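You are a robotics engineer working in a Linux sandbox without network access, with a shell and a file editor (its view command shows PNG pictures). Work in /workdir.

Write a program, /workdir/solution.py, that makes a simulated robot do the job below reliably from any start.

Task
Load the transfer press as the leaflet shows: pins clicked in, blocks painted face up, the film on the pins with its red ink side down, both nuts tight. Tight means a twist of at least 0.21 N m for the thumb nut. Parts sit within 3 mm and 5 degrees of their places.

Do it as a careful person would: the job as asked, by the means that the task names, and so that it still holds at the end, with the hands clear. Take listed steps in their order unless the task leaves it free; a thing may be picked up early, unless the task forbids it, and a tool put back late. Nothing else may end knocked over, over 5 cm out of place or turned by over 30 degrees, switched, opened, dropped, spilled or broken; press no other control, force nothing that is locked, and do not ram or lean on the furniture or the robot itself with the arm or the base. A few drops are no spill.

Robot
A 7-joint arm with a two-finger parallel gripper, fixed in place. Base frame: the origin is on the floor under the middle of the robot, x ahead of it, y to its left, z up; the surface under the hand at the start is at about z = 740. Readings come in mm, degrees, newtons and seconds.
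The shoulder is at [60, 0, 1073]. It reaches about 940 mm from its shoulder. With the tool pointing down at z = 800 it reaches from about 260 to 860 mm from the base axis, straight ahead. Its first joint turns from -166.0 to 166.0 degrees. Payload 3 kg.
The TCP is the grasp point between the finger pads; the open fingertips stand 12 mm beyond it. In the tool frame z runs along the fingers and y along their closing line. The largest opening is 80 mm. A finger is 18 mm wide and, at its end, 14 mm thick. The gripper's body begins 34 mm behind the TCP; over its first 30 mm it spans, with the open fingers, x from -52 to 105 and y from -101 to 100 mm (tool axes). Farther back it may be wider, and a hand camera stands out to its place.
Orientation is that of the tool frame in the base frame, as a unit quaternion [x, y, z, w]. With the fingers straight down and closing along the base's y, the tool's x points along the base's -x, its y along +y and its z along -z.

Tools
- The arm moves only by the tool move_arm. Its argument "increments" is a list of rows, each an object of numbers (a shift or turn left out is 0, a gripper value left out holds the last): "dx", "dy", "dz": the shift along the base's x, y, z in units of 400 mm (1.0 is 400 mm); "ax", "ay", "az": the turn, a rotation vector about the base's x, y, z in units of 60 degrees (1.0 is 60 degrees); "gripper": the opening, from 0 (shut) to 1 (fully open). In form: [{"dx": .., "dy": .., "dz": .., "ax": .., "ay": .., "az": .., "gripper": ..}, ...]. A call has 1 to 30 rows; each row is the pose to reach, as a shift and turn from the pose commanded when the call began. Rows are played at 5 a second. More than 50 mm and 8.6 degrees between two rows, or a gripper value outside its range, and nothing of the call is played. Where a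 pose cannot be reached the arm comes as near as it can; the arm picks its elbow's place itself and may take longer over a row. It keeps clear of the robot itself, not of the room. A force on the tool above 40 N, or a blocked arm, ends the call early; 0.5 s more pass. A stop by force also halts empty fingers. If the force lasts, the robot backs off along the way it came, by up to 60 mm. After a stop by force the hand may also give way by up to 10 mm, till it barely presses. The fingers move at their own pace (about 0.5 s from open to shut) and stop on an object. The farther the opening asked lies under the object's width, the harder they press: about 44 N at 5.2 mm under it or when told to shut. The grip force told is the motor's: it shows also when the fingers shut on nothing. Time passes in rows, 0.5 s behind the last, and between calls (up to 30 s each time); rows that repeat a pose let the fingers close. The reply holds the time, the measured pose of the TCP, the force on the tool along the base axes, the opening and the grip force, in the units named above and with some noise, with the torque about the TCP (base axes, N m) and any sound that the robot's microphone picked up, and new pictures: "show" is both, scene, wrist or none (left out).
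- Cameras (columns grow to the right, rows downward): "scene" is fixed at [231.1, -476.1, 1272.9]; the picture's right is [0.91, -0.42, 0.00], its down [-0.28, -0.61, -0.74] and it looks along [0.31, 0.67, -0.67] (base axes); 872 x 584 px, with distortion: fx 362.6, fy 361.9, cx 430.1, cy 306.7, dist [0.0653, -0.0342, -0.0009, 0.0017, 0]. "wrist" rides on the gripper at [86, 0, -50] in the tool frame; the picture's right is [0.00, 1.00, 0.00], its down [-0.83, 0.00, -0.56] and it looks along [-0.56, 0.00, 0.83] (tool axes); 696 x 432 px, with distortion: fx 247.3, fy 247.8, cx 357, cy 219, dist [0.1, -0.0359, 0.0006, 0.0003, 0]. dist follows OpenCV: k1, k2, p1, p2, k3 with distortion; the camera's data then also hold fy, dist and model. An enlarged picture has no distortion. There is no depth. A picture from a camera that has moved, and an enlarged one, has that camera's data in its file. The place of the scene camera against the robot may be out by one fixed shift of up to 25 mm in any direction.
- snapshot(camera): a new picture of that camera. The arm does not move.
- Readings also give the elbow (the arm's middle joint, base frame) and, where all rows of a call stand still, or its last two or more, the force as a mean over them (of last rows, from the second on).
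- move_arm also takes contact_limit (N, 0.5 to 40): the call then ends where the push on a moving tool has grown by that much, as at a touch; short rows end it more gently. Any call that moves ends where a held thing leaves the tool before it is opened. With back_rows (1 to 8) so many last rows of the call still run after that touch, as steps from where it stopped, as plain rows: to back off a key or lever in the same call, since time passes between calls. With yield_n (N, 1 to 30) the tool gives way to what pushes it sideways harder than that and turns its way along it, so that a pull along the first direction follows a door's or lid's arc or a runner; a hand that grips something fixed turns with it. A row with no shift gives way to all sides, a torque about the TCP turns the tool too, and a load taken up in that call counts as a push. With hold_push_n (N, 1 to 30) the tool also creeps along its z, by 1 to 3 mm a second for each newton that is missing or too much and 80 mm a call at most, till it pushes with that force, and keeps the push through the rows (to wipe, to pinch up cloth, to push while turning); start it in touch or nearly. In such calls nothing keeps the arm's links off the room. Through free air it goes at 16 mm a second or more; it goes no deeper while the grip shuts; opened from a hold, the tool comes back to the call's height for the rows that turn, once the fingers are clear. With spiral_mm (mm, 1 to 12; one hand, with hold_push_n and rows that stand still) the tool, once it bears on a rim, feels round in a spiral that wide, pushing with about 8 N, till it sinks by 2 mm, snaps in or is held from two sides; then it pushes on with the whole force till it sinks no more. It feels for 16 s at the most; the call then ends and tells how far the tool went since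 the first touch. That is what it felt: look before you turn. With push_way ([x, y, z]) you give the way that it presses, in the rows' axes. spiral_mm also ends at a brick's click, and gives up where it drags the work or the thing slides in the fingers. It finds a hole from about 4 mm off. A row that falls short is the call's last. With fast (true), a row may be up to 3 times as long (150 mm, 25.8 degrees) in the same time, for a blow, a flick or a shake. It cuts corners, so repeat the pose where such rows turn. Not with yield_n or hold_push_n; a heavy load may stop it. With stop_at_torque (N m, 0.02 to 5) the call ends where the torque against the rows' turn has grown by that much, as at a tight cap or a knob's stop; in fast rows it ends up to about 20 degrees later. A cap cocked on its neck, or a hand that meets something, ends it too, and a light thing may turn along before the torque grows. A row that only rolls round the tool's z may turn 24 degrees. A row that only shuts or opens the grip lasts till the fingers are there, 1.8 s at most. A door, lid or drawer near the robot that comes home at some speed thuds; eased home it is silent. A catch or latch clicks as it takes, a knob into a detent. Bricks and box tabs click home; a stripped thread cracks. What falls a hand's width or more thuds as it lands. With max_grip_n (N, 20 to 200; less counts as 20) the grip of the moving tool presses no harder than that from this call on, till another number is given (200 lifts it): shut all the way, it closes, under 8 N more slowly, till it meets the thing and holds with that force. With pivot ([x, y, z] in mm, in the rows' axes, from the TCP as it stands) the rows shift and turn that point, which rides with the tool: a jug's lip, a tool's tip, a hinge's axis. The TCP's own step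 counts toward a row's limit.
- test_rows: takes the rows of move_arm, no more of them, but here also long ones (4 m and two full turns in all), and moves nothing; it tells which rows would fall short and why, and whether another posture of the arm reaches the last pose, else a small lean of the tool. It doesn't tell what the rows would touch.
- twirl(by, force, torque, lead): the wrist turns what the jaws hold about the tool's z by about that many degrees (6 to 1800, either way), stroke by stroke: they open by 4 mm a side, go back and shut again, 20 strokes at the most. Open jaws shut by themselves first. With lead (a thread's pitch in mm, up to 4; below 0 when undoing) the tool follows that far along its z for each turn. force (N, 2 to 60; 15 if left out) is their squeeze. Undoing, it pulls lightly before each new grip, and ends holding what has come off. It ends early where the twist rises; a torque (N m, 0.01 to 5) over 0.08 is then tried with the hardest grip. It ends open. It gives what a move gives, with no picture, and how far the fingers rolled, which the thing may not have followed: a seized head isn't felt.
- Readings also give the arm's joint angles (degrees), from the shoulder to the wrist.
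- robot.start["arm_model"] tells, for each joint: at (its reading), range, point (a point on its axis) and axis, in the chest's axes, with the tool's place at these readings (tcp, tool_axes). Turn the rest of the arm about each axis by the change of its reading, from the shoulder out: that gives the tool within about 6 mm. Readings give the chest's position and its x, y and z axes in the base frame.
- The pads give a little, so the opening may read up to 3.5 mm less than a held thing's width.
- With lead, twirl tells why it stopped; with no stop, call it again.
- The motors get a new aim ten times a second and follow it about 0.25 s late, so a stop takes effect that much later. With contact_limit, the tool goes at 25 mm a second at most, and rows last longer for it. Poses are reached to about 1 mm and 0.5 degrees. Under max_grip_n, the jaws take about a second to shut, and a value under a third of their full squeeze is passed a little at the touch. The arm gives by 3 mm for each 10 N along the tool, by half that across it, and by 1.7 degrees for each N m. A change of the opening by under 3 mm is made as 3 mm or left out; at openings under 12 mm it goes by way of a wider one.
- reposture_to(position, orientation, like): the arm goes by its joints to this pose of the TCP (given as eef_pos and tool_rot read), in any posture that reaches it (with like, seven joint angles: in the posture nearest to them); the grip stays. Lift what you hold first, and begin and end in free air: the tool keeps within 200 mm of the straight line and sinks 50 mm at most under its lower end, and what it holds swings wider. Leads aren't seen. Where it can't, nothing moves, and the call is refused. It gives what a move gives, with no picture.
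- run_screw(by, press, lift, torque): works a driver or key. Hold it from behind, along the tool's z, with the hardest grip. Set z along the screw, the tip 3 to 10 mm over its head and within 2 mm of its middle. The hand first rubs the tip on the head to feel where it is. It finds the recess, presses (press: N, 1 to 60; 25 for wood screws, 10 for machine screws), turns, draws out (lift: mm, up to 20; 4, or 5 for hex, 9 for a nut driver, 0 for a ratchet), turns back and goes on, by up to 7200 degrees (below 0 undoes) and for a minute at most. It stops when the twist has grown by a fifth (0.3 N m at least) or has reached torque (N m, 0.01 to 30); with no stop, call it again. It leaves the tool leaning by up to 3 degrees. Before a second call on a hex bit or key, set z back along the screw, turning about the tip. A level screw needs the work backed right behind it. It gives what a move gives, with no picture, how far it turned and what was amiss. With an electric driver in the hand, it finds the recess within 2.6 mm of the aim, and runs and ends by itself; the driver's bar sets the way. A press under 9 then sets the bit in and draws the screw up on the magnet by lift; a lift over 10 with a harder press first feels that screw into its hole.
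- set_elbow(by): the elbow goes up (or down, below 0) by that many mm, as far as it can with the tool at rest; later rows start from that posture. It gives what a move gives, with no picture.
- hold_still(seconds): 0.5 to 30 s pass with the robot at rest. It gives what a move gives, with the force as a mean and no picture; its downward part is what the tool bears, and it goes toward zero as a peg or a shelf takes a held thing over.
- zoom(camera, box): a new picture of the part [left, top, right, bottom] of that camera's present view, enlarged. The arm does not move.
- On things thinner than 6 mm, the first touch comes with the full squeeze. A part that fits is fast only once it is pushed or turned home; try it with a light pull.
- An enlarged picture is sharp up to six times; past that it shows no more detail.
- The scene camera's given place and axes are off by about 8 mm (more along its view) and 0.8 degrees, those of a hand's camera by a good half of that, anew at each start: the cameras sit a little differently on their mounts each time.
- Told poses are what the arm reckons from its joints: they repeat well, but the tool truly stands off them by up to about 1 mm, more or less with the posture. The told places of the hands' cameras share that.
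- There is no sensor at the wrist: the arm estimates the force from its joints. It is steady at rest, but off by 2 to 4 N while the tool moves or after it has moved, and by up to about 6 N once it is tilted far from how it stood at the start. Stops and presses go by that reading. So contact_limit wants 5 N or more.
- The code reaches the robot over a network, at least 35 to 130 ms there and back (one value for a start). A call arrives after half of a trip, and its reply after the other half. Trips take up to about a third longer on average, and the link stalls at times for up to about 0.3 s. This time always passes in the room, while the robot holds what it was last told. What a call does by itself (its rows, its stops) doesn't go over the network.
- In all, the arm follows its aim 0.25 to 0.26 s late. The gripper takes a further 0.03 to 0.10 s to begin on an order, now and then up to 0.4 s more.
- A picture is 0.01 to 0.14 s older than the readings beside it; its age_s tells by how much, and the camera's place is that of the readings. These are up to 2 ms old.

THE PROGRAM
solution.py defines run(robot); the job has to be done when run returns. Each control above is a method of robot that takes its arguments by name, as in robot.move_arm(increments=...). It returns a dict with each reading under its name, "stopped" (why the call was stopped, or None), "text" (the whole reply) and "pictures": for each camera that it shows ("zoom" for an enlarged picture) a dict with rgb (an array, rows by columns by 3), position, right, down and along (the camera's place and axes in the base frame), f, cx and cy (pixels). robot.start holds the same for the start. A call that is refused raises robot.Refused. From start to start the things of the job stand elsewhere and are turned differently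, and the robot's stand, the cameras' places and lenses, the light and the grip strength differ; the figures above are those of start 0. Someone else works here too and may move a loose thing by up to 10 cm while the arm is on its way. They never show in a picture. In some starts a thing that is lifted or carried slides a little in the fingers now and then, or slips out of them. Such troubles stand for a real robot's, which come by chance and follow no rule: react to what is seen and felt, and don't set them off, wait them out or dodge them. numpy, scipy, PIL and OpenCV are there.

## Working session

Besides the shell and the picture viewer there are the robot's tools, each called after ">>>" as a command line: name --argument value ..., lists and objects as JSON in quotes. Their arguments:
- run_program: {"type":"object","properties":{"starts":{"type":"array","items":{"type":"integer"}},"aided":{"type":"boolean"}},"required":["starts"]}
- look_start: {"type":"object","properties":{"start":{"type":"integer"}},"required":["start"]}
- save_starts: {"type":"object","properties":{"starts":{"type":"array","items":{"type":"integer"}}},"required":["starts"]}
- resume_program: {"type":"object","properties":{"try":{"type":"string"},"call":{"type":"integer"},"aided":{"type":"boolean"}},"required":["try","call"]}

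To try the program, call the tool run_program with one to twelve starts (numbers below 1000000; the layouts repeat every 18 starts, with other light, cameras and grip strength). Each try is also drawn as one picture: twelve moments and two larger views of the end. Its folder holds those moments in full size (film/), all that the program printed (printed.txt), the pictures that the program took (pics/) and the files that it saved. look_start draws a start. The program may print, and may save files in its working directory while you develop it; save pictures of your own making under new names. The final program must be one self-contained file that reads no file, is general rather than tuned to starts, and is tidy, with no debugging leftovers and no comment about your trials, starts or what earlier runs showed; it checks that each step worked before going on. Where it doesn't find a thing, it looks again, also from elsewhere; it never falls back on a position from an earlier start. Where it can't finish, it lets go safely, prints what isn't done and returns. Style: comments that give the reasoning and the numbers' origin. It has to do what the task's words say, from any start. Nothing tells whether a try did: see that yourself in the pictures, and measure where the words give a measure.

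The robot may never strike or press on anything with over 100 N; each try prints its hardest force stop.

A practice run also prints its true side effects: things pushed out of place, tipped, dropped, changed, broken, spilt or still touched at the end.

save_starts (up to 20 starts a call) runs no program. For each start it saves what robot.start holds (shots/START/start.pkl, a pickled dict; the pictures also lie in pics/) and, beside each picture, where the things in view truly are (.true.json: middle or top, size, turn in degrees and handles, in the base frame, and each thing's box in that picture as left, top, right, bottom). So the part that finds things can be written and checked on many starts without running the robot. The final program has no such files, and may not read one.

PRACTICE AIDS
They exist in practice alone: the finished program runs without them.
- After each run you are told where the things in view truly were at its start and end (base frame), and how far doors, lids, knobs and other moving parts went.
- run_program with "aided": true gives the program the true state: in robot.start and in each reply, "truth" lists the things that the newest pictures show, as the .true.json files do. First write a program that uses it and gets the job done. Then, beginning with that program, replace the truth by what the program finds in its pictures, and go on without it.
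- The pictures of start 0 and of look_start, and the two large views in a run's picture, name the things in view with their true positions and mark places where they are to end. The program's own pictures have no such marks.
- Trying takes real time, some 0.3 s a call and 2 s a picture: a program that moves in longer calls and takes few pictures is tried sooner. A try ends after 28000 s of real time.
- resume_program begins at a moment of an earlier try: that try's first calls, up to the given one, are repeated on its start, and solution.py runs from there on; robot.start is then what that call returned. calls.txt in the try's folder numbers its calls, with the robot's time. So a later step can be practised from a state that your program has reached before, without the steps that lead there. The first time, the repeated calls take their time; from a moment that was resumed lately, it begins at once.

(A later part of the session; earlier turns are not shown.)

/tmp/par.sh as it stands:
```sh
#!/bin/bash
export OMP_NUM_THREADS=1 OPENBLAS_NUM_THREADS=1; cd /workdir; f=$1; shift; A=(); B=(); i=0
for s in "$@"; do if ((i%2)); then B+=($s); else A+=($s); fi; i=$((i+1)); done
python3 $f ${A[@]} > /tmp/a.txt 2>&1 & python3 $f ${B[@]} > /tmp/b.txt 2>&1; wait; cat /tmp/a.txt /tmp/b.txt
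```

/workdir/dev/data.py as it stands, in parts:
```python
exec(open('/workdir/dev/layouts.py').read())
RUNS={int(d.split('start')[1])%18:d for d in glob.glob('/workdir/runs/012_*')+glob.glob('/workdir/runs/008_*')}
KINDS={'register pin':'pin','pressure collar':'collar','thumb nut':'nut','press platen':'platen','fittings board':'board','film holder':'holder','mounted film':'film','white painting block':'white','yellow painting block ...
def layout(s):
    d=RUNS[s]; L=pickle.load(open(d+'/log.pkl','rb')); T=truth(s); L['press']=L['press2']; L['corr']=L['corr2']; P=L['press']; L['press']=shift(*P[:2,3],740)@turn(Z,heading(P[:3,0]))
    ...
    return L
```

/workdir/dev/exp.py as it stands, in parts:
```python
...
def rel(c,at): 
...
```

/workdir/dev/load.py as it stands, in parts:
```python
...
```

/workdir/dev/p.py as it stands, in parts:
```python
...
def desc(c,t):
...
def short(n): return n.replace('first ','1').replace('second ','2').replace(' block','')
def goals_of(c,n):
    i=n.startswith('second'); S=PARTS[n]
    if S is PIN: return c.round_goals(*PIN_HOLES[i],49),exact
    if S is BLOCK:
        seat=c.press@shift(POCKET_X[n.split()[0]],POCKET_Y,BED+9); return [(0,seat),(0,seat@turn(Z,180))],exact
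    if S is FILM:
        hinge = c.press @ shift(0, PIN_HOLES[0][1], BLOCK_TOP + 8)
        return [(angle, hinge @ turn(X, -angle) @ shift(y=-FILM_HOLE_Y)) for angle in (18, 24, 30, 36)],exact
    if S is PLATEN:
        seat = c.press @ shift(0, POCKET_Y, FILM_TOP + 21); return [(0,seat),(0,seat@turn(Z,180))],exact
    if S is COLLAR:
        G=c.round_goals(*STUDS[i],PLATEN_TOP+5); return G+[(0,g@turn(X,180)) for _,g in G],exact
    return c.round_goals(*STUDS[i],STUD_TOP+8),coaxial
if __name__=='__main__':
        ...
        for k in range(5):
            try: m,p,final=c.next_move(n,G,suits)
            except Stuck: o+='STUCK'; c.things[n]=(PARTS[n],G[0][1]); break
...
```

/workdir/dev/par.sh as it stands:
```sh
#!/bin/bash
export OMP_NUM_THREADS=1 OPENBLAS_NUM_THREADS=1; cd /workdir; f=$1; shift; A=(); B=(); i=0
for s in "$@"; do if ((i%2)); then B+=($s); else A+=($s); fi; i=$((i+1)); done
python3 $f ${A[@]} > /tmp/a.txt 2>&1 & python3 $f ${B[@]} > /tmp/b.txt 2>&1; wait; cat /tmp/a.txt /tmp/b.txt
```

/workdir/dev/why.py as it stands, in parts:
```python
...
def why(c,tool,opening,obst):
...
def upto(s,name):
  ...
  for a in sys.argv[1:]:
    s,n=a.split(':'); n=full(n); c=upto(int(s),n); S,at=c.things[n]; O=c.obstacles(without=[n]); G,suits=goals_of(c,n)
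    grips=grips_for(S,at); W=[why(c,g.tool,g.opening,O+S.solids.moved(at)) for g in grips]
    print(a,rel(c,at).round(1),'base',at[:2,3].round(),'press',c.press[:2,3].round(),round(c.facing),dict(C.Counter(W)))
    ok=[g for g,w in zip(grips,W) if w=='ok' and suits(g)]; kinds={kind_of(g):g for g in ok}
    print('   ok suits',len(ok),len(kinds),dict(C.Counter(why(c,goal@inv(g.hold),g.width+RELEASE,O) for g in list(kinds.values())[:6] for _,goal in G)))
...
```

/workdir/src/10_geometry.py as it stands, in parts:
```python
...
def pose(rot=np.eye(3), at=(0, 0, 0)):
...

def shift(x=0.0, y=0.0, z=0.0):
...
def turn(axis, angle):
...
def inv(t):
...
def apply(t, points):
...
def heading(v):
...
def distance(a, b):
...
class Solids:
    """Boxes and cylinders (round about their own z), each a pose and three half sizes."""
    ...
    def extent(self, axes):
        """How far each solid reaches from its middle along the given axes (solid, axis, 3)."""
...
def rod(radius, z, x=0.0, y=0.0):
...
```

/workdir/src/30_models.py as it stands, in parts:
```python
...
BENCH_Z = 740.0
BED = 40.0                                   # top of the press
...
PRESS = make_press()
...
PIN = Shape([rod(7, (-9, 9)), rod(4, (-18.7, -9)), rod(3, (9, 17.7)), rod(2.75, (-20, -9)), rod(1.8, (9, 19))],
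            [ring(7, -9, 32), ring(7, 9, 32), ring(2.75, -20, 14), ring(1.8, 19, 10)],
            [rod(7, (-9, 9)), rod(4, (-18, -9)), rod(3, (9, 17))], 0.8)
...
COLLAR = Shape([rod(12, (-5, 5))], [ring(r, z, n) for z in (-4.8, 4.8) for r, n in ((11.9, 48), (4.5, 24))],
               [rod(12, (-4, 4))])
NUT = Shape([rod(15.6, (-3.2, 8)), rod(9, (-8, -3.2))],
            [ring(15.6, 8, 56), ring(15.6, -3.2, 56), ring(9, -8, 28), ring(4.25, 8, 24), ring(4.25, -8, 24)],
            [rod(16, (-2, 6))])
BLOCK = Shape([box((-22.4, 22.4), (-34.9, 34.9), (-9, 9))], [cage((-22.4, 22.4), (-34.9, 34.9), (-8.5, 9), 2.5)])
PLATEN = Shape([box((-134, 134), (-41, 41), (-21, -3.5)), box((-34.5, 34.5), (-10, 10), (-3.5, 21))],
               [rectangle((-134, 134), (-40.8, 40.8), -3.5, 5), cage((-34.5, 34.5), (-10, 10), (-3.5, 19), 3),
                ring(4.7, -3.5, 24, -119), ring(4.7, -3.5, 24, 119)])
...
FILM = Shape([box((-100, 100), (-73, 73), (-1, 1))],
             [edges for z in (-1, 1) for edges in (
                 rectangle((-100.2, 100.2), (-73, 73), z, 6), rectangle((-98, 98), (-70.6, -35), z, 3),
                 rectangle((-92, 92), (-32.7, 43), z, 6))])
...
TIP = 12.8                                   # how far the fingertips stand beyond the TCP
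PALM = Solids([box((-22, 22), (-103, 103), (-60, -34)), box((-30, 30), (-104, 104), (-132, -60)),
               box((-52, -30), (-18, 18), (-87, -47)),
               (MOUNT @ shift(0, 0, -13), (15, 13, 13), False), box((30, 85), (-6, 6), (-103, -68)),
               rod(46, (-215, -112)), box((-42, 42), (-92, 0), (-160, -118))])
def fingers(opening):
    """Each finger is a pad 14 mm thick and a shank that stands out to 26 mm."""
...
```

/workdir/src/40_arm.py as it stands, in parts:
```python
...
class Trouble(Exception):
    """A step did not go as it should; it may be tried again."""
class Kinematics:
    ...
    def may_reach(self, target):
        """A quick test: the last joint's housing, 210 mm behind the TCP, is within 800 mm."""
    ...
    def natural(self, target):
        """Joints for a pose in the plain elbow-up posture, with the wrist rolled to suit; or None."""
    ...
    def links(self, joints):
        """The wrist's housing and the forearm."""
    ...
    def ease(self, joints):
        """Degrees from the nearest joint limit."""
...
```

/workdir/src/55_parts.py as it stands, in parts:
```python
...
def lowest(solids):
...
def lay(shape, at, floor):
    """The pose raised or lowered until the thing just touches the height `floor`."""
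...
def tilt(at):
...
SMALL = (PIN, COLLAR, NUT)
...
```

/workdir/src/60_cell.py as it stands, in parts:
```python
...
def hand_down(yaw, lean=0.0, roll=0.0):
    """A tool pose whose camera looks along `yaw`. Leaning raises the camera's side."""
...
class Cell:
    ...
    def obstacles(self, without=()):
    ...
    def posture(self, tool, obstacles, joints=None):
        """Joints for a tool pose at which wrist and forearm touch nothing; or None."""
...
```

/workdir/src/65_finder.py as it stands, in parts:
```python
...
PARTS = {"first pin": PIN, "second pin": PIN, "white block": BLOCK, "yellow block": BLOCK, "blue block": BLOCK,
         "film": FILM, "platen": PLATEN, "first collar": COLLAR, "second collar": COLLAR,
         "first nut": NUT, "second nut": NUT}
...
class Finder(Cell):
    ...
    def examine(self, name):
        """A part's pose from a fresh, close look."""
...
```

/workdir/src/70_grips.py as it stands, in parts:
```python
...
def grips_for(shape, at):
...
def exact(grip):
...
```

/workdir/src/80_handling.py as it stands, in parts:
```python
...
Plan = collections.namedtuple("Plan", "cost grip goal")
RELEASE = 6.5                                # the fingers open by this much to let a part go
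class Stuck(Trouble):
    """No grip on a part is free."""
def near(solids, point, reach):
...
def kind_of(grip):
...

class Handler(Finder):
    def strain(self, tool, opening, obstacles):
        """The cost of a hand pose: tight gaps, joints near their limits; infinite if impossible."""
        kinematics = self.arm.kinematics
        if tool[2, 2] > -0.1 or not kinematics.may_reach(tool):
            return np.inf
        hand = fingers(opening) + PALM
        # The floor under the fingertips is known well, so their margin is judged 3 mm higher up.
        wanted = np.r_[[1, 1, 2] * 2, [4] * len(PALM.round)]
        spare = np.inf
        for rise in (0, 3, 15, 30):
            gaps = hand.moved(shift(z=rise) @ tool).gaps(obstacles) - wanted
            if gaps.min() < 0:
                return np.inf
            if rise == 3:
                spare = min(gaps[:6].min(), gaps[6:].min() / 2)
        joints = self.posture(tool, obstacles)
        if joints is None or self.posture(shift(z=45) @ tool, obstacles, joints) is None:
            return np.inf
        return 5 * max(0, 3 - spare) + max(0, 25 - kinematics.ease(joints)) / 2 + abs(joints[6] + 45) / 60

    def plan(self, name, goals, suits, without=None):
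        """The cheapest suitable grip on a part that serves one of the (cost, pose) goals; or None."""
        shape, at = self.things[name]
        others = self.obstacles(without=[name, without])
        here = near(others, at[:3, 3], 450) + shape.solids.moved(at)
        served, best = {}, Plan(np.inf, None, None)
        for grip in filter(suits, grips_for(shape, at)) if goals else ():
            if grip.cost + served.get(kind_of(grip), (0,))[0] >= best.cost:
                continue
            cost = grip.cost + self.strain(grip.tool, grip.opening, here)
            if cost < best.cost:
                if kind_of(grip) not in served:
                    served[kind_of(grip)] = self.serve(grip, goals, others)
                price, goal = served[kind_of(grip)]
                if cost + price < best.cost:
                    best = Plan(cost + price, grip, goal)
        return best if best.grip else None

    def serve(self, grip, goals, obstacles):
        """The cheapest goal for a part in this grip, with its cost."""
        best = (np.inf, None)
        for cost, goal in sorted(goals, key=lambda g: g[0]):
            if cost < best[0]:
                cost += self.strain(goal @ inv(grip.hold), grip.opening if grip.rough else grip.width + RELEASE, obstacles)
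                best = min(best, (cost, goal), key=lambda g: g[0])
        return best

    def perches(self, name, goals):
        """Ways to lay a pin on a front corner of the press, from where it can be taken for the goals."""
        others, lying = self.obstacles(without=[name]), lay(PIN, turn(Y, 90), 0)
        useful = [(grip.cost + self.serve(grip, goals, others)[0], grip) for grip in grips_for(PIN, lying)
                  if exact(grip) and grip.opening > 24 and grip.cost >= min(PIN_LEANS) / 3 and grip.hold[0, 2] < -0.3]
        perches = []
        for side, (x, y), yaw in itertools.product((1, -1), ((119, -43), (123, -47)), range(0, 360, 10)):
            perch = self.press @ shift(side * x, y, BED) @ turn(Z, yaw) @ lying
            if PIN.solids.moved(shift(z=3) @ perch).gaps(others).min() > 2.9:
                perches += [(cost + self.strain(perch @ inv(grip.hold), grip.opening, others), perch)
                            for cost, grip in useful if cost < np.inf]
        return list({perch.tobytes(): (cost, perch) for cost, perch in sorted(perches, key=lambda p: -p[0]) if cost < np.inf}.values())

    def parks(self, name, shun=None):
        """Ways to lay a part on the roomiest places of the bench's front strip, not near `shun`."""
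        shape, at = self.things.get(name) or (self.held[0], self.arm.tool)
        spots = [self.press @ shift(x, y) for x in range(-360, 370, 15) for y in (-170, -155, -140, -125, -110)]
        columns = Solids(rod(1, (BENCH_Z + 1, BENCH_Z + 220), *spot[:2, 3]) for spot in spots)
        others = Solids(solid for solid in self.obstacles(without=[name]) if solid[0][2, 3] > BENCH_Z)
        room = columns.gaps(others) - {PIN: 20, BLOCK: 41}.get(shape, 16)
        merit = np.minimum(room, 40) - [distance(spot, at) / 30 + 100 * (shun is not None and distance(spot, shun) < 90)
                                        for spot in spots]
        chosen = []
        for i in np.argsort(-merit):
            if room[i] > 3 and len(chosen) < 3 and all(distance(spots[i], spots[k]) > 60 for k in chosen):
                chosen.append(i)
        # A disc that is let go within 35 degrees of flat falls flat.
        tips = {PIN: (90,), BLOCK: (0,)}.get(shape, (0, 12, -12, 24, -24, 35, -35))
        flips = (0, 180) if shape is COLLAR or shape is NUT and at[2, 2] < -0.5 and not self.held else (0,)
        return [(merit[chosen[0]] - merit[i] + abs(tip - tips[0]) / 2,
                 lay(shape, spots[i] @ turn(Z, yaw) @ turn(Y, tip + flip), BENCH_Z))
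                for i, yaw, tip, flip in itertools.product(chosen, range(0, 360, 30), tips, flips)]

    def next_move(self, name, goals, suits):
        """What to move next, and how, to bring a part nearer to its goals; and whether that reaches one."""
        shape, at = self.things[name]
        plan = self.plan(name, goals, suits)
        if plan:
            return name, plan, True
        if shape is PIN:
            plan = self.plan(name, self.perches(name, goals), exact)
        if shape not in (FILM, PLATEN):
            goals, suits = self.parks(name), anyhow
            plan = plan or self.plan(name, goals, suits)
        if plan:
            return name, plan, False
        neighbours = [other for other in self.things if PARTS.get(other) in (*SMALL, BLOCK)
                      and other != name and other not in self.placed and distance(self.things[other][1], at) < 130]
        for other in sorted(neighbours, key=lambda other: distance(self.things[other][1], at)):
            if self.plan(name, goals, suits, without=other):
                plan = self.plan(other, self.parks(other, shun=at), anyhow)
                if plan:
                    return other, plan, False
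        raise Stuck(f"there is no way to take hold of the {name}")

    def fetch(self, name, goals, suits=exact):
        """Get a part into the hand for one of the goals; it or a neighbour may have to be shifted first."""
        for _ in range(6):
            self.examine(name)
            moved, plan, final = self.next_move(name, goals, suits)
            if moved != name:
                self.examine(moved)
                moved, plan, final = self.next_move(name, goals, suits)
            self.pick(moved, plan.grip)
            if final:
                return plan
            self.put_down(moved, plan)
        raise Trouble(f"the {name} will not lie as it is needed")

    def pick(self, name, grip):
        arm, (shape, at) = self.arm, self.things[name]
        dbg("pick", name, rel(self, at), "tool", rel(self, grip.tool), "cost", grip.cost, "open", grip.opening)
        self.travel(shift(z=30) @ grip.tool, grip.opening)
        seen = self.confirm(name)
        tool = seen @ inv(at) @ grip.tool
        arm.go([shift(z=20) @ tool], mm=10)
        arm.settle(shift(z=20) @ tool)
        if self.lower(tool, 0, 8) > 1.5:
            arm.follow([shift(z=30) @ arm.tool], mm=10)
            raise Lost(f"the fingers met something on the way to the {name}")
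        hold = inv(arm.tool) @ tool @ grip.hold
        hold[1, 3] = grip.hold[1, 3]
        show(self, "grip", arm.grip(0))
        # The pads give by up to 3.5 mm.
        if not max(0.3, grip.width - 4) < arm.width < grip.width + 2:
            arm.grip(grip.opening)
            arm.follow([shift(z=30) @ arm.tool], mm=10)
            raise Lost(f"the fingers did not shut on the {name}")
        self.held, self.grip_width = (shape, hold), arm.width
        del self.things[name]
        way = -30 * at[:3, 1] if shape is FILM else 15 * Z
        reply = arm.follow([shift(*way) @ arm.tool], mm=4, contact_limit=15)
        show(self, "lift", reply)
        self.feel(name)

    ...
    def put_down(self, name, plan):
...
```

View /tmp/top.png

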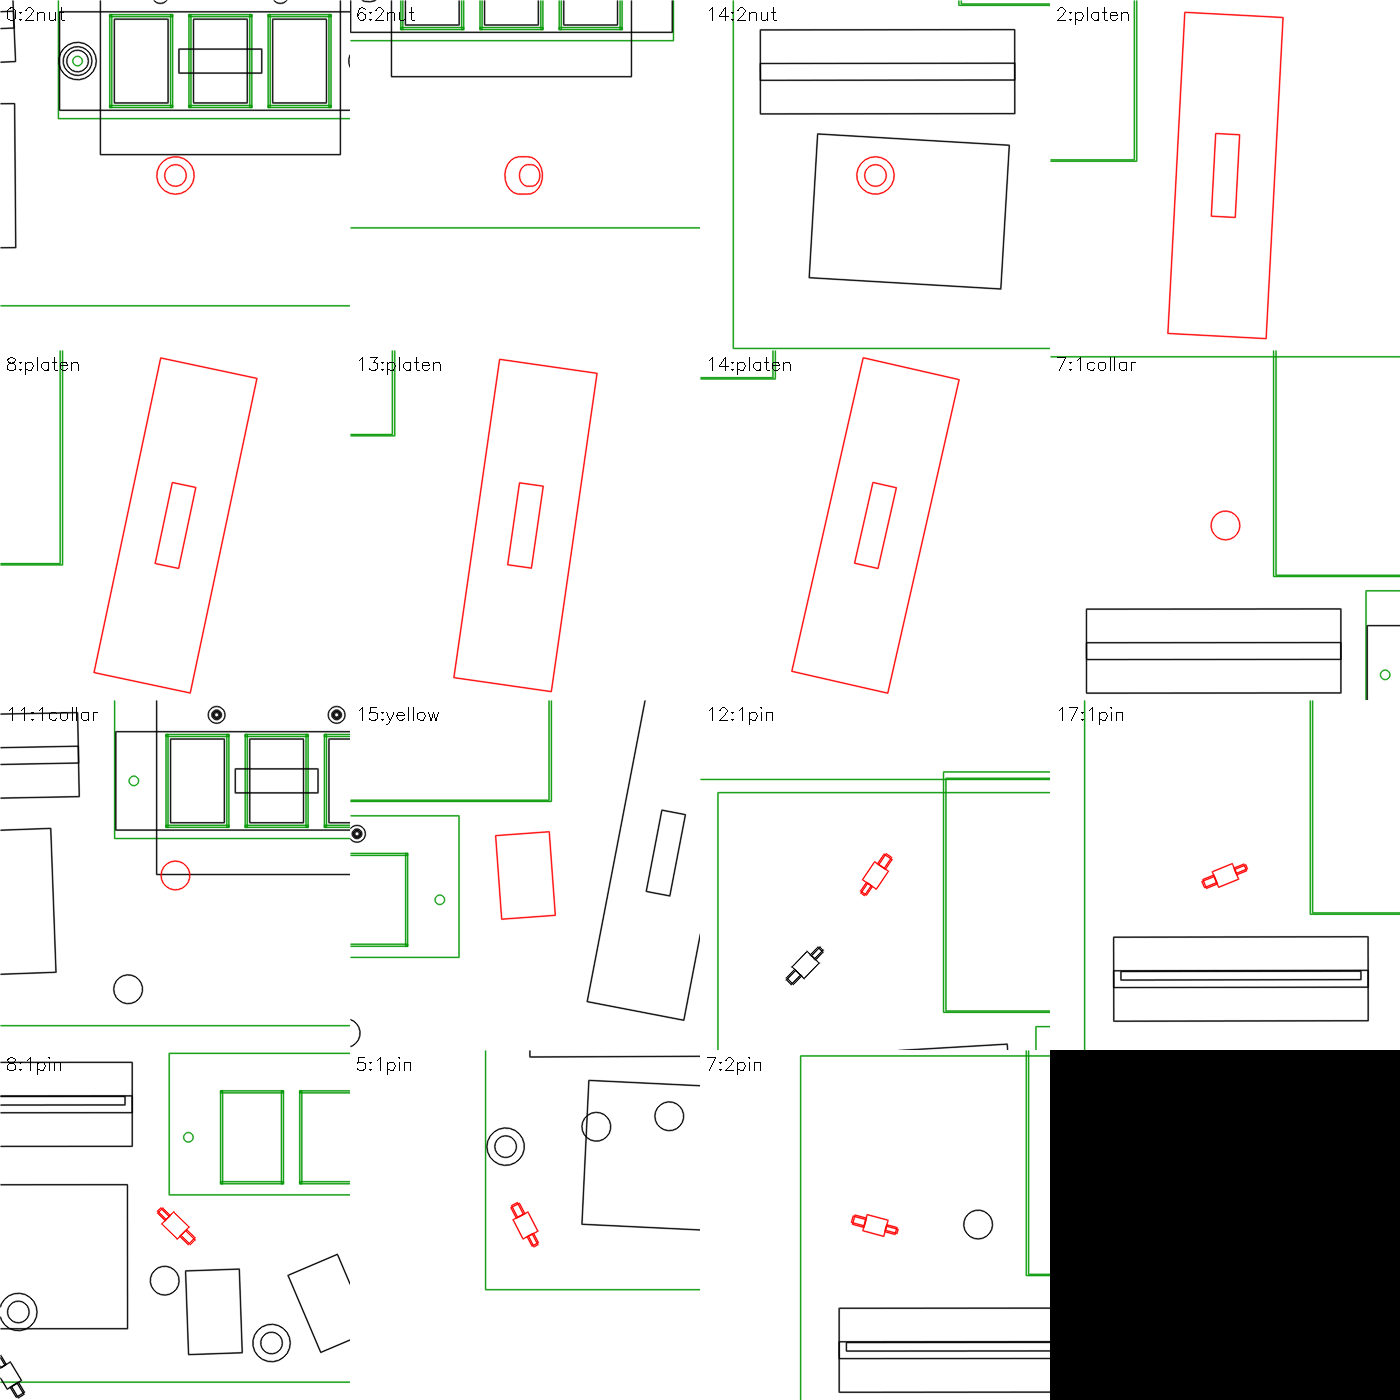

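```bash
cd /workdir && cat > /tmp/q.py <<'EOF'
import sys; sys.argv=sys.argv[:1]
exec(open('dev/why.py').read())
for s,i in ((5,0),(8,0),(0,0),(7,0),(7,1),(14,1)):
    n=list(PARTS)[i]; c=upto(s,n); G,_=goals_of(c,n); O=c.obstacles(without=[n]); lying=lay(PIN,turn(Y,90),0)
    print(s,n,'film',rel(c,c.things['film'][1])[:2].round())
    for g in grips_for(PIN,lying):
        if exact(g) and g.opening>24 and g.cost>=20 and g.hold[0,2]<-.3:
            W=[why(c,goal@inv(g.hold),g.width+RELEASE,O) for _,goal in G]
            print('  ',round(g.cost),dict(C.Counter(W)),[desc(c,goal@inv(g.hold)) for (_,goal),w in zip(G,W) if w=='ok'][:8])
c=upto(2,'platen'); K=c.arm.kinematics; print(K.range)
S,at=c.things['platen']
for g in grips_for(S,at):
    if K.may_reach(g.tool) and g.opening>30:
        J=K.natural(g.tool); print(desc(c,g.tool),np.linalg.norm(g.tool[:3,3]-210*g.tool[:3,2]-K.points[0]),J)
print(K.points)
EOF
python3 /tmp/q.py
```

```text
5 first pin film [-258.   16.]
   20 {'hit6': 12, 'hit11': 5, 'hit7': 19, 'hit9': 9, 'hit12': 8, 'hit10': 7} []
   20 {'hit6': 11, 'hit11': 8, 'hit7': 19, 'hit9': 10, 'hit12': 9, 'hit10': 3} []
   21 {'hit6': 24, 'hit9': 12, 'hit0': 1, 'hit10': 9, 'hit7': 9, 'hit3': 5} []
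   22 {'hit6': 29, 'hit9': 14, 'hit10': 7, 'hit0': 1, 'hit7': 6, 'hit3': 3} []
   23 {'hit6': 31, 'hit9': 16, 'hit0': 4, 'hit7': 6, 'hit3': 3} []
8 first pin film [-272.   19.]
   20 {'hit6': 14, 'hit11': 5, 'hit0': 1, 'hit7': 15, 'hit9': 12, 'hit12': 6, 'hit10': 7} []
   20 {'hit6': 13, 'hit11': 8, 'hit7': 15, 'hit9': 14, 'hit12': 7, 'hit10': 3} []
   21 {'hit6': 26, 'hit0': 3, 'hit10': 9, 'hit7': 7, 'hit3': 5, 'hit9': 10} []
   22 {'hit6': 31, 'hit10': 7, 'hit0': 3, 'hit7': 2, 'ok': 2, 'hit3': 3, 'hit9': 12} ['78/-24', '84/-24']
   23 {'hit6': 32, 'hit0': 6, 'hit7': 1, 'ok': 3, 'hit3': 3, 'hit9': 15} ['78/-20', '84/-20', '90/-20']
0 first pin film [-279.   21.]
   20 {'hit6': 15, 'hit11': 4, 'hit0': 1, 'hit9': 14, 'hit7': 13, 'hit12': 6, 'hit10': 7} []
   20 {'hit6': 15, 'hit11': 6, 'hit7': 15, 'hit9': 14, 'hit12': 7, 'hit10': 3} []
   21 {'hit6': 26, 'hit0': 4, 'hit10': 9, 'hit7': 6, 'hit3': 5, 'hit9': 10} []
   22 {'hit6': 31, 'hit10': 7, 'hit0': 4, 'hit7': 1, 'ok': 2, 'hit3': 3, 'hit9': 12} ['77/-24', '84/-24']
   23 {'hit6': 32, 'hit0': 7, 'ok': 3, 'hit3': 3, 'hit9': 15} ['78/-20', '84/-20', '90/-20']
7 first pin film [-262.   12.]
   20 {'hit12': 3, 'hit11': 5, 'hit7': 9, 'hit6': 9, 'hit9': 9, 'far': 25} []
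   20 {'hit6': 12, 'hit11': 4, 'hit7': 7, 'hit9': 12, 'far': 25} []
   21 {'hit6': 24, 'hit9': 1, 'hit0': 2, 'hit10': 2, 'hit7': 6, 'hit3': 5, 'far': 20} []
   22 {'hit6': 29, 'hit9': 1, 'hit10': 2, 'hit0': 2, 'hit7': 5, 'hit3': 3, 'far': 18} []
   23 {'hit6': 31, 'hit9': 2, 'hit0': 5, 'hit7': 4, 'ok': 1, 'hit3': 3, 'far': 14} ['90/-20']
7 second pin film [-262.   12.]
   20 {'hit6': 16, 'hit9': 15, 'hit7': 3, 'hit3': 1, 'far': 25} []
   20 {'hit6': 15, 'hit9': 14, 'hit7': 6, 'far': 25} []
   21 {'hit6': 24, 'hit0': 5, 'hit7': 2, 'hit3': 6, 'hit10': 2, 'far': 21} []
   22 {'hit6': 29, 'hit0': 3, 'ok': 2, 'hit3': 5, 'hit10': 2, 'far': 19} ['96/-24', '102/-24']
   23 {'hit6': 31, 'hit0': 3, 'ok': 3, 'hit3': 7, 'far': 15, 'hit9': 1} ['90/-20', '96/-20', '102/-20']
14 second pin film [-273.   18.]
   20 {'far': 38, 'hit6': 6, 'hit9': 13, 'hit7': 3} []
   20 {'far': 38, 'hit6': 5, 'hit9': 13, 'hit7': 4} []
   21 {'far': 39, 'hit6': 10, 'hit0': 5, 'hit7': 2, 'hit3': 4} []
   22 {'far': 40, 'hit6': 11, 'hit0': 3, 'ok': 2, 'hit3': 4} ['96/-24', '102/-24']
   23 {'far': 42, 'hit6': 9, 'hit0': 3, 'ok': 3, 'hit3': 3} ['90/-20', '96/-20', '102/-20']
[[-164.  164.]
 [ -99.   99.]
 [-164.  164.]
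 [   6.  174.]
 [-164.  164.]
 [ -33.  179.]
 [-209.  119.]]
-93/35 777.8917767587984 None
-93/44 764.0645018249871 None
[[  60.    -0.1 1073. ]
 [  60.    -0.1 1073. ]
 [   4.5  -77.1 1374.4]
 [  54.3  -16.2 1399.1]
 [ 287.2  275.3 1276.4]
 [ 287.2  275.3 1276.4]
 [ 341.7  344.4 1169.4]]
```

```bash
cd /workdir && cat > src/70_grips.py <<'EOF'


# ---------------------------------------------------------------------------------------------
# Ways to take hold of each part. Each has a cost, which says how far it is from the plain way.
# ---------------------------------------------------------------------------------------------

# `hold` is the part's pose in the tool frame once the fingers have shut on its `width`. A `rough`
# grip shifts or turns the part as it shuts, so it only serves to get it out of a tight place.
Grip = collections.namedtuple("Grip", "cost tool hold opening width rough")

# Beyond -30 degrees the camera, and beyond 45 the hand's back, would meet the bench.
LEANS = (0, 10, -10, 17, -17, 24, -24, 30, -30, 38, 45)
# A pin has to turn by 90 degrees. Taken at these leans it goes in at -20 to -28, where the palm
# clears the studs; for that the pin has to lie on something, or the palm meets the bench.
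PIN_LEANS = (70, 66, 62)


def level_grips(at, point, width, yaws, slides, tips, leans=LEANS, cost=0.0, aside=0.0, rough=False):
    """Grips at a point with the closing line level and the fingertips no lower than `tips`."""
    for yaw, lean in itertools.product(yaws, leans):
        hand, (ahead, across, _) = hand_down(yaw, lean)[:3, :3], turn(Z, yaw)[:3, :3].T
        height = max(point[2], tips + TIP * np.cos(np.radians(lean)) + 9 * abs(np.sin(np.radians(lean))))
        for slide in slides:
            tool = pose(hand, np.r_[point[:2], height] + slide * ahead)
            for price, spare in ((0, 11), (4, 6.5)):
                yield Grip(cost + abs(lean) / 3 + abs(slide - slides[0]) + price, shift(*aside * across) @ tool,
                           inv(tool) @ at, min(80, width + spare + 2 * abs(aside)), width, rough)


def squared(at):
    """A round part's pose with its y level, so that only its heading and tilt are left."""
    return shift(*at[:3, 3]) @ turn(Z, heading(at[:3, 2])) @ turn(Y, tilt(at))


def disc_grips(shape, at):
    """Grips across a collar or a nut; only one that lies flat can be taken from any side."""
    centre, width = at[:3, 3], 2 * shape.solids.halves[0, 0]
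    tips = lowest(shape.solids.moved(at)) + 1.5
    if 10 < tilt(at) < 170:
        yaws = heading(at[:3, 2]) + np.array([0, 180])
        for rise in (0, 5):
            yield from level_grips(squared(at), centre, width, yaws, (0, 4, -4), tips + rise, cost=rise)
    else:
        for yaw in range(0, 360, 10):
            turned = shift(*centre) @ turn(Z, yaw) @ turn(Y, 180 * round(tilt(at) / 180))
            yield from level_grips(turned, centre, width, [yaw], (0, 4, -4), tips)


def pin_grips(at):
    centre, along, tips = at[:3, 3], heading(at[:3, 2]), at[2, 3] - 5.5
    yield from level_grips(squared(at), centre, 14, (along, along + 180), (0, 4, -4), tips)
    # Held towards its thin end, so that the fingertips stay above the press as it goes in.
    yield from level_grips(squared(at), centre, 14, [along], (11,), tips, PIN_LEANS)


def film_grips(at):
    """Grips on the faces of the film's red tab, coming in askew: the wrist cannot bend far
    enough to offer it to the press from straight ahead."""
    for side, slant in itertools.product((1, -1), range(-75, 76, 15)):
        hand = shift(80 * np.sin(np.radians(slant)), -63) @ turn(Z, slant) @ pose(np.c_[side * X, -side * Z, Y])
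        yield Grip(abs(abs(slant) - 30) / 5, at @ hand, inv(hand), 22, 2, False)


def grips_for(shape, at):
    """The grips that leave a part as it lies until the fingers have shut."""
    along = heading(at[:3, 0])
    if shape is FILM:
        return list(film_grips(at))
    if shape is PLATEN:
        # Along its 69 mm handle; off the middle only where the reach is short.
        return list(level_grips(at, apply(at, (0, 0, 11)), 20, (along, along + 180), (0, 8, -8, 16, -16, 24, -24), at[2, 3]))
    if shape is BLOCK:
        # The fingertips stay at least 8 mm up its side, to end above the pocket's rim.
        return [grip for width, yaw in ((69.8, along), (44.8, along + 90)) for rise in (0, 3) for grip in level_grips(
            at, at[:3, 3], width, (yaw, yaw + 180), (0, 5, -5, 10, -10), at[2, 3] - 1 + rise, LEANS[:7], 2 * rise)]
    return list(pin_grips(at) if shape is PIN else disc_grips(shape, at))


def rough_grips(shape, at):
    """Grips on a small part from any side: the pads turn it square or hold it by friction. Where
    the palm has no room over it, the hand stands aside and one finger sweeps it to the other."""
    solids, centre = shape.solids.moved(at), at[:3, 3]
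    for skew in range(0, 360, 9):
        yaw = heading(at[:3, 2]) + skew
        across = turn(Z, yaw)[:3, 1]
        width = 2 * max(np.abs((solids.poses[:, :3, 3] - centre) @ across)
                        + solids.extent(np.tile(across, (len(solids.round), 1, 1)))[:, 0])
        off_square = min(abs((skew + 90) % 180 - 90), abs(skew % 180 - 90) + 10)
        for aside in (0, 8, -8, 16, -16, 24, -24):
            if width + 2 * abs(aside) < 74:
                yield from level_grips(squared(at), centre, width, [yaw], (0, 4, -4), lowest(solids) + 1.5,
                                       cost=8 + off_square / 2 + abs(aside) / 2, aside=aside, rough=True)
EOF
python3 - <<'EOF'
import re
s=open('/workdir/src/80_handling.py').read()
a=s.index('class Handler(Finder):'); b=s.index('    def pick(self, name, grip):')
new='''class Handler(Finder):
    def strain(self, tool, opening, obstacles):
        """The cost of a hand pose: tight gaps, joints near their limits; infinite if impossible."""
        kinematics = self.arm.kinematics
        if tool[2, 2] > -0.1 or not kinematics.may_reach(tool):
            return np.inf
        hand = fingers(opening) + PALM
        wanted = np.r_[[1, 1, 2] * 2, [2] * len(PALM.round)]
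        spare = np.inf
        for rise in (0, 3, 15, 30):
            gaps = hand.moved(shift(z=rise) @ tool).gaps(obstacles) - wanted
            if gaps.min() < 0:
                return np.inf
            # The floor under the fingertips is known well, so their margin is judged 3 mm higher up.
            if rise == 3:
                spare = min(gaps[:6].min(), gaps[6:].min() / 2.5)
        joints = self.posture(tool, obstacles)
        if joints is None or self.posture(shift(z=45) @ tool, obstacles, joints) is None:
            return np.inf
        return 6 * max(0, 3 - spare) + max(0, 25 - kinematics.ease(joints)) / 2 + abs(joints[6] + 45) / 60

    def plan(self, name, grips, goals, without=None):
        """The cheapest grip on a part that serves one of the (cost, pose) goals; or None."""
        shape, at = self.things[name]
        others = self.obstacles(without=[name, without])
        here = near(others, at[:3, 3], 450) + shape.solids.moved(at)
        served, best = {}, Plan(np.inf, None, None)
        for grip in sorted(grips, key=lambda grip: grip.cost) if goals else ():
            if grip.cost + served.get(kind_of(grip), min(goals, key=lambda g: g[0]))[0] >= best.cost:
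                continue
            cost = grip.cost + self.strain(grip.tool, grip.opening, here)
            if cost < best.cost:
                if kind_of(grip) not in served:
                    served[kind_of(grip)] = self.serve(grip, goals, others)
                price, goal = served[kind_of(grip)]
                if cost + price < best.cost:
                    best = Plan(cost + price, grip, goal)
        return best if best.grip else None

    def serve(self, grip, goals, obstacles):
        """The cheapest goal for a part in this grip, with its cost."""
        best = (np.inf, None)
        for cost, goal in sorted(goals, key=lambda g: g[0]):
            # A search for the very best would take long, and a few points make no difference.
            if cost < best[0] - 3:
                cost += self.strain(goal @ inv(grip.hold), grip.width + RELEASE, obstacles)
                best = min(best, (cost, goal), key=lambda g: g[0])
        return best

    def perches(self, name, goals):
        """Ways to lay a pin on a front corner of the press, from where it can be taken for the goals."""
        others, lying = self.obstacles(without=[name]), lay(PIN, turn(Y, 90), 0)
        useful = [(grip.cost + self.serve(grip, goals, others)[0], grip) for grip in grips_for(PIN, lying)
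                  if grip.opening > 24 and grip.cost >= min(PIN_LEANS) / 3]
        perches = []
        for side, (x, y), yaw in itertools.product((1, -1), ((119, -43), (123, -47)), range(0, 360, 10)):
            perch = self.press @ shift(side * x, y, BED) @ turn(Z, yaw) @ lying
            if PIN.solids.moved(shift(z=3) @ perch).gaps(others).min() > 2.9:
                perches.append((min((cost + self.strain(perch @ inv(grip.hold), grip.opening, others)
                                     for cost, grip in useful if cost < np.inf), default=np.inf), perch))
        return [perch for perch in perches if perch[0] < np.inf]

    def parks(self, name, shun=None):
        """Ways to lay a part on the bench's front strip where it is easy to take again, not near `shun`."""
        shape, at = self.things.get(name) or (self.held[0], self.arm.tool @ self.held[1])
        others = self.obstacles(without=[name])
        spots = [self.press @ shift(x, y) for x in range(-360, 370, 15) for y in range(-170, -100, 15)]
        columns = Solids(rod(1, (BENCH_Z + 1, BENCH_Z + 220), *spot[:2, 3]) for spot in spots)
        room = columns.gaps(Solids(solid for solid in others if solid[0][2, 3] > BENCH_Z)) - {PIN: 20, BLOCK: 41}.get(shape, 16)
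        merit = np.minimum(room, 40) - [distance(spot, at) / 30 + 100 * (shun is not None and distance(spot, shun) < 90)
                                        for spot in spots]
        resting = lay(shape, turn(Y, 90 if shape is PIN else 0), 0)
        plain = min(grips_for(shape, resting), key=lambda grip: grip.cost)
        tips = {0: 0}
        if shape in (COLLAR, NUT):
            # A disc that is let go within 35 degrees of flat falls flat. Left as it lies, it at least has more room.
            tips = {tip + flip: abs(tip) / 2 for tip in (0, 12, -12, 24, -24, 35, -35)
                    for flip in ((0, 180) if shape is COLLAR else (0,))}
            tips.setdefault(round(tilt(at)), 25)
        parks, chosen = [], []
        for i in np.argsort(-merit):
            if room[i] > 3 and len(chosen) < 3 and all(distance(spots[i], other) > 50 for other in chosen):
                places = [spots[i] @ turn(Z, yaw) @ resting for yaw in range(0, 360, 20)]
                strains = np.array([self.strain(place @ inv(plain.hold), plain.opening, others) for place in places])
                # A pin or a block can be taken with the hand either way round, a disc from any side.
                strains = np.minimum(strains, np.roll(strains, len(places) // 2) if len(tips) == 1 else strains.min())
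                if strains.min() < np.inf:
                    chosen.append(spots[i])
                    parks += [(merit.max() - merit[i] + strain + price, lay(shape, place @ turn(Y, tip), BENCH_Z))
                              for place, strain in zip(places, strains) for tip, price in tips.items() if strain < np.inf]
        return parks

    def next_move(self, name, goals):
        """What to move next, and how, to bring a part nearer to its goals; and whether that reaches one."""
        def all_grips(name):
            shape, at = self.things[name]
            return grips_for(shape, at) + (list(rough_grips(shape, at)) if shape in SMALL else [])

        shape, at = self.things[name]
        grips = grips_for(shape, at)
        plan = self.plan(name, grips, goals)
        if plan:
            return name, plan, True
        if shape is PIN:
            plan = self.plan(name, grips, self.perches(name, goals))
        if not plan and shape not in (FILM, PLATEN):
            grips, goals = all_grips(name), self.parks(name)
            plan = self.plan(name, grips, goals)
        if plan:
            return name, plan, False
        neighbours = [other for other in self.things if PARTS.get(other) in (*SMALL, BLOCK)
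                      and other != name and other not in self.placed and distance(self.things[other][1], at) < 130]
        for other in sorted(neighbours, key=lambda other: distance(self.things[other][1], at)):
            if self.plan(name, grips, goals, without=other):
                plan = self.plan(other, all_grips(other), self.parks(other, shun=at))
                if plan:
                    return other, plan, False
        raise Stuck(f"there is no way to take hold of the {name}")

    def fetch(self, name, goals):
        """Get a part into the hand for one of the goals; it or a neighbour may have to be shifted first."""
        for _ in range(6):
            self.examine(name)
            moved, plan, final = self.next_move(name, goals)
            if moved != name:
                self.examine(moved)
                moved, plan, final = self.next_move(name, goals)
            self.pick(moved, plan.grip)
            if final:
                return plan
            self.put_down(moved, plan)
        raise Trouble(f"the {name} will not lie as it is needed")

'''
open('/workdir/src/80_handling.py','w').write(s[:a]+new+s[b:])
p=open('/workdir/dev/p.py').read()
p=p.replace(',exact','').replace(',coaxial','').replace('G,suits=goals_of','G=goals_of').replace('next_move(n,G,suits)','next_move(n,G)')
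open('/workdir/dev/p.py','w').write(p)
p=open('/workdir/dev/why.py').read()
p=p.replace('G,_=goals_of','G=goals_of').replace('G,suits=goals_of','G=goals_of').replace(" and suits(g)","").replace("[4]*len","[2]*len").replace("grips=grips_for(S,at);","grips=grips_for(S,at)+(list(rough_grips(S,at)) if S in SMALL else []);")
open('/workdir/dev/why.py','w').write(p)
EOF
timeout 570 dev/par.sh dev/p.py $(seq 0 17)
```

```text
(no output)
```

```bash
cd /workdir; cat /tmp/a.txt /tmp/b.txt; pgrep -fa dev/p.py
```

```text
0 1pin:parkR33>perch35>27 2pin:perch32>27 white:7 yellow:3 blue:6 film:20 platen:2 1collar:3 2collar:7 1nut:8 2nut:26 t39
2 1pin:perch38>34 2pin:perch32>27 white:7 yellow:1 blue:27 film:19 platen:27 1collar:park22>13 2collar:1 1nut:2 2nut:2 t69
4 1pin:perch33>28 2pin:perch37>28 white:7 yellow:0 blue:25 film:19 platen:20 1collar:2 2collar:6 1nut:2 2nut:1 t13
1 1pin:27 2pin:perch34>27 white:7 yellow:0 blue:7 film:19 platen:25 1collar:2 2collar:1 1nut:7 2nut:1 t14
3 1pin:parkR34>perch34>28 2pin:parkR29>perch34>28 white:16 yellow:1 blue:park2>6 film:19 platen:5 1collar:11 2collar:1 1nut:5 2nut:0 t41
5 1pin:perch44>37 2pin:perch33>27 white:7 yellow:1 blue:27 film:19 platen:1 1collar:2 2collar:1 1nut:11 2nut:1 t21
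7 1pin:perch41>30 2pin:STUCK white:6 yellow:1 blue:27 film:26 platen:2 1collar:24 2collar:2 1nut:17 2nut:2 t23
9 1pin:parkR32>perch33>28 2pin:perch33>27 white:25 yellow:0 blue:24 film:19 platen:1 1collar:park29>15 2collar:3 1nut:2 2nut:2 t82
11 1pin:perch38>28 2pin:perch48>27 white:7 yellow:2 blue:27 film:19 platen:1 1collar:parkR67>3 2collar:7 1nut:3 2nut:1 t56
13 1pin:parkR23>perch40>33 2pin:perch33>27 white:6 yellow:1 blue:32 film:19 platen:33 1collar:5 2collar:2 1nut:2 2nut:1 t19
15 1pin:perch32>28 2pin:perch36>27 white:6 yellow:38 blue:14 film:20 platen:2 1collar:5 2collar:1 1nut:2 2nut:1 t18
17 1pin:parkR35>perch32>29 2pin:parkR34>perch33>28 white:7 yellow:2 blue:15 film:20 platen:1 1collar:12 2collar:7 1nut:6 2nut:9 t43
```

```bash
cd /workdir && python3 - <<'EOF'
s=open('/workdir/src/80_handling.py').read()
a=s.index('        tips = {0: 0}'); b=s.index('    def next_move')
s=s[:a]+'''        # A disc that is let go within 35 degrees of flat falls flat, and can then be taken from any side.
        flat = [(abs(tip) / 2, tip + flip) for tip in (0, 12, -12, 24, -24, 35, -35)
                for flip in {COLLAR: (0, 180), NUT: (0,)}.get(shape, ())]
        unchanged = (25, tilt(at)) if flat else (0, 0)
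        parks, chosen = [], []
        for i in np.argsort(-merit):
            if room[i] > 3 and len(chosen) < 3 and all(distance(spots[i], other) > 50 for other in chosen):
                places = [spots[i] @ turn(Z, yaw) @ resting for yaw in range(0, 360, 20)]
                strains = [self.strain(place @ inv(plain.hold), plain.opening, others) for place in places]
                chosen += [spots[i]] * int(min(strains) < np.inf)
                for k, place in enumerate(places):
                    ways = [(price + min(strains), tip) for price, tip in flat]
                    ways.append((unchanged[0] + min(strains[k], strains[k - len(places) // 2]), unchanged[1]))
                    parks += [(merit.max() - merit[i] + price, lay(shape, place @ turn(Y, tip), BENCH_Z))
                              for price, tip in ways if price < np.inf]
        return parks

'''+s[b:]
s=s.replace('''        served, best = {}, Plan(np.inf, None, None)
        for grip in sorted(grips, key=lambda grip: grip.cost) if goals else ():
            if grip.cost + served.get(kind_of(grip), min(goals, key=lambda g: g[0]))[0] >= best.cost:
                continue
''','''        served, best, goals = {}, Plan(np.inf, None, None), sorted(goals, key=lambda goal: goal[0])
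        for grip in sorted(grips, key=lambda grip: grip.cost) if goals else ():
            # Trying a kind of grip on all goals takes a good part of a second.
            if len(served) > (40 if best.grip else 150):
                break
            if grip.cost + served.get(kind_of(grip), goals[0])[0] >= best.cost:
                continue
''')
s=s.replace('''        for cost, goal in sorted(goals, key=lambda g: g[0]):
            # A search''','''        for cost, goal in goals:
            # A search''')
open('/workdir/src/80_handling.py','w').write(s)
EOF
timeout 400 dev/par.sh dev/p.py 6 8 10 12 14 16;  cat /tmp/a.txt /tmp/b.txt >/dev/null
```

```text
6 1pin:parkR29>perch37>28 2pin:27 white:7 yellow:0 blue:24 film:19 platen:5 1collar:2 2collar:2 1nut:2 2nut:parkR46>1 t48
10 1pin:28 2pin:perch35>27 white:12 yellow:1 blue:6 film:25 platen:2 1collar:4 2collar:1 1nut:6 2nut:7 t16
14 1pin:perch32>28 2pin:perch31>28 white:7 yellow:0 blue:7 film:19 platen:33 1collar:11 2collar:5 1nut:2 2nut:4 t14
8 1pin:parkR21>perch34>28 2pin:perch39>27 white:7 yellow:0 blue:14 film:19 platen:37 1collar:2 2collar:6 1nut:6 2nut:2 t29
12 1pin:STUCK 2pin:perch32>27 white:8 yellow:1 blue:park5>6 film:19 platen:1 1collar:12 2collar:4 1nut:7 2nut:26 t70
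16 1pin:perch49>38 2pin:parkR22>perch36>28 white:13 yellow:2 blue:6 film:19 platen:1 1collar:2 2collar:3 1nut:2 2nut:14 t25
```

```bash
cd /workdir && python3 dev/why.py 12:1pin 7:2pin; ls shots/12/pics shots/7/pics; python3 - <<'EOF'
from PIL import Image
import glob
a=Image.open(glob.glob('/workdir/shots/12/pics/*scene.png')[0]); b=Image.open(glob.glob('/workdir/shots/7/pics/*scene.png')[0])
w=Image.new('RGB',(a.width+b.width,max(a.height,b.height))); w.paste(a,(0,0)); w.paste(b,(a.width,0)); w.save('/tmp/s.png')
EOF
```

```text
12:1pin [-268.7  185.     7.  -123.9   -0.6   -0.8    0. ] base [511. 508.] press [568. 187.] 45 {'hit7': 6816, 'hit6': 2054, 'hit12': 2552, 'hit11': 1948, 'far': 716, 'hit8': 4, 'hit9': 966, 'links': 45, 'hit10': 82, 'hit3': 3}
   ok suits 0 0 {}
7:2pin [-337.6  112.7    7.   165.     1.    -0.3    0. ] base [410. 787.] press [569. 468.] 45 {'far': 13280, 'hit7': 484, 'hit12': 636, 'hit10': 62, 'hit9': 108, 'hit11': 616}
   ok suits 0 0 {}
shots/12/pics:
000_scene.json
000_scene.png
000_scene.true.json
000_wrist.json
000_wrist.png
000_wrist.true.json

shots/7/pics:
000_scene.json
000_scene.png
000_scene.true.json
000_wrist.json
000_wrist.png
000_wrist.true.json
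```

View /tmp/s.png

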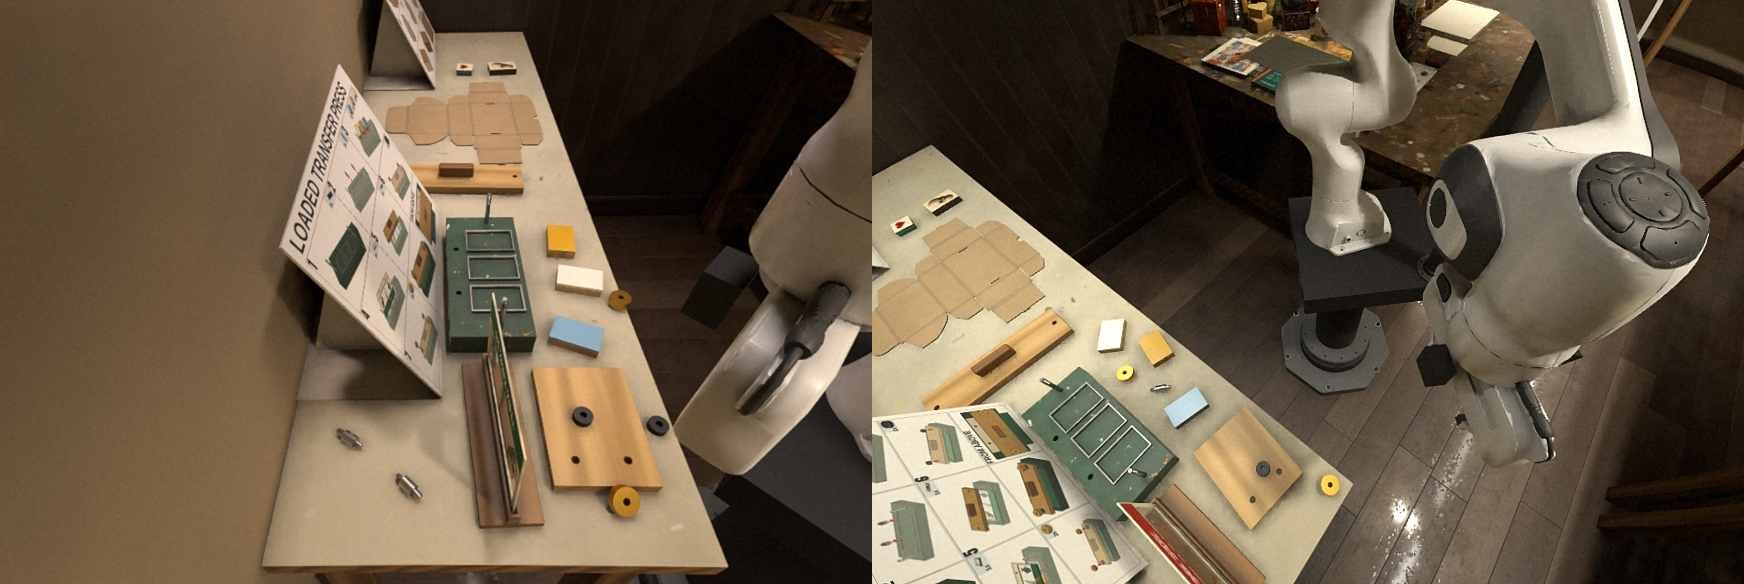

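```bash
cd /workdir && cat > /tmp/q.py <<'EOF'
import sys; sys.argv=sys.argv[:1]
exec(open('dev/why.py').read())
names=lambda c,n: ['press']*len(PRESS.solids.round)+['leaf','leafbase','table','wall']+[k for k,(S,at) in c.things.items() if k!=n for _ in S.solids.round]
for s,n in ((12,'first pin'),(7,'second pin')):
    c=upto(s,n); S,at=c.things[n]; O=c.obstacles(without=[n]); K=c.arm.kinematics; N=names(c,n)
    res=[]
    for g in grips_for(S,at)+list(rough_grips(S,at)):
        if g.opening<g.width+10 or not K.may_reach(g.tool): continue
        gp=min(PALM.moved(shift(z=r)@g.tool).gaps(O).min() for r in (0,30))
        if gp>-8:
            J=K.natural(g.tool)
            if J is None: continue
            L=K.links(J); lg=L.gaps(O)
            res.append((min(gp,lg.min()+10),round(g.cost),desc(c,g.tool),round(gp,1),N[O.gaps(PALM.moved(g.tool)).argmin()],PALM.moved(g.tool).gaps(O).argmin(),lg.round(),N[O.gaps(L).argmin()],round(g.opening),J.round()))
    print(s,len(res))
    for r in sorted(res,key=lambda r:-r[0])[:8]: print(*r[1:])
EOF
python3 /tmp/q.py
```

```text
12 329
41 29/-10 -2.1 leaf 0 [ 3. 46.] film 80 [ 54.  45.  -5. 103. -11.  28.  76.]
45 29/-10 -2.1 leaf 0 [ 3. 46.] film 79 [ 54.  45.  -5. 103. -11.  28.  76.]
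35 29/-17 -2.3 wall 1 [-12.  41.] film 67 [ 58.  46. -10. 102. -20.  27.  85.]
39 29/-17 -2.3 wall 1 [-12.  41.] film 63 [ 58.  46. -10. 102. -20.  27.  85.]
39 29/-17 -0.4 wall 1 [-13.  42.] film 67 [ 59.  46. -10. 103. -20.  27.  86.]
43 29/-17 -0.4 wall 1 [-13.  42.] film 63 [ 59.  46. -10. 103. -20.  27.  86.]
58 -168/45 -3.0 wall 0 [-12.  16.] film 75 [ 71.  53. -17.  93. -44.  49. -52.]
62 -168/45 -3.0 wall 0 [-12.  16.] film 71 [ 71.  53. -17.  93. -44.  49. -52.]
7 0
```

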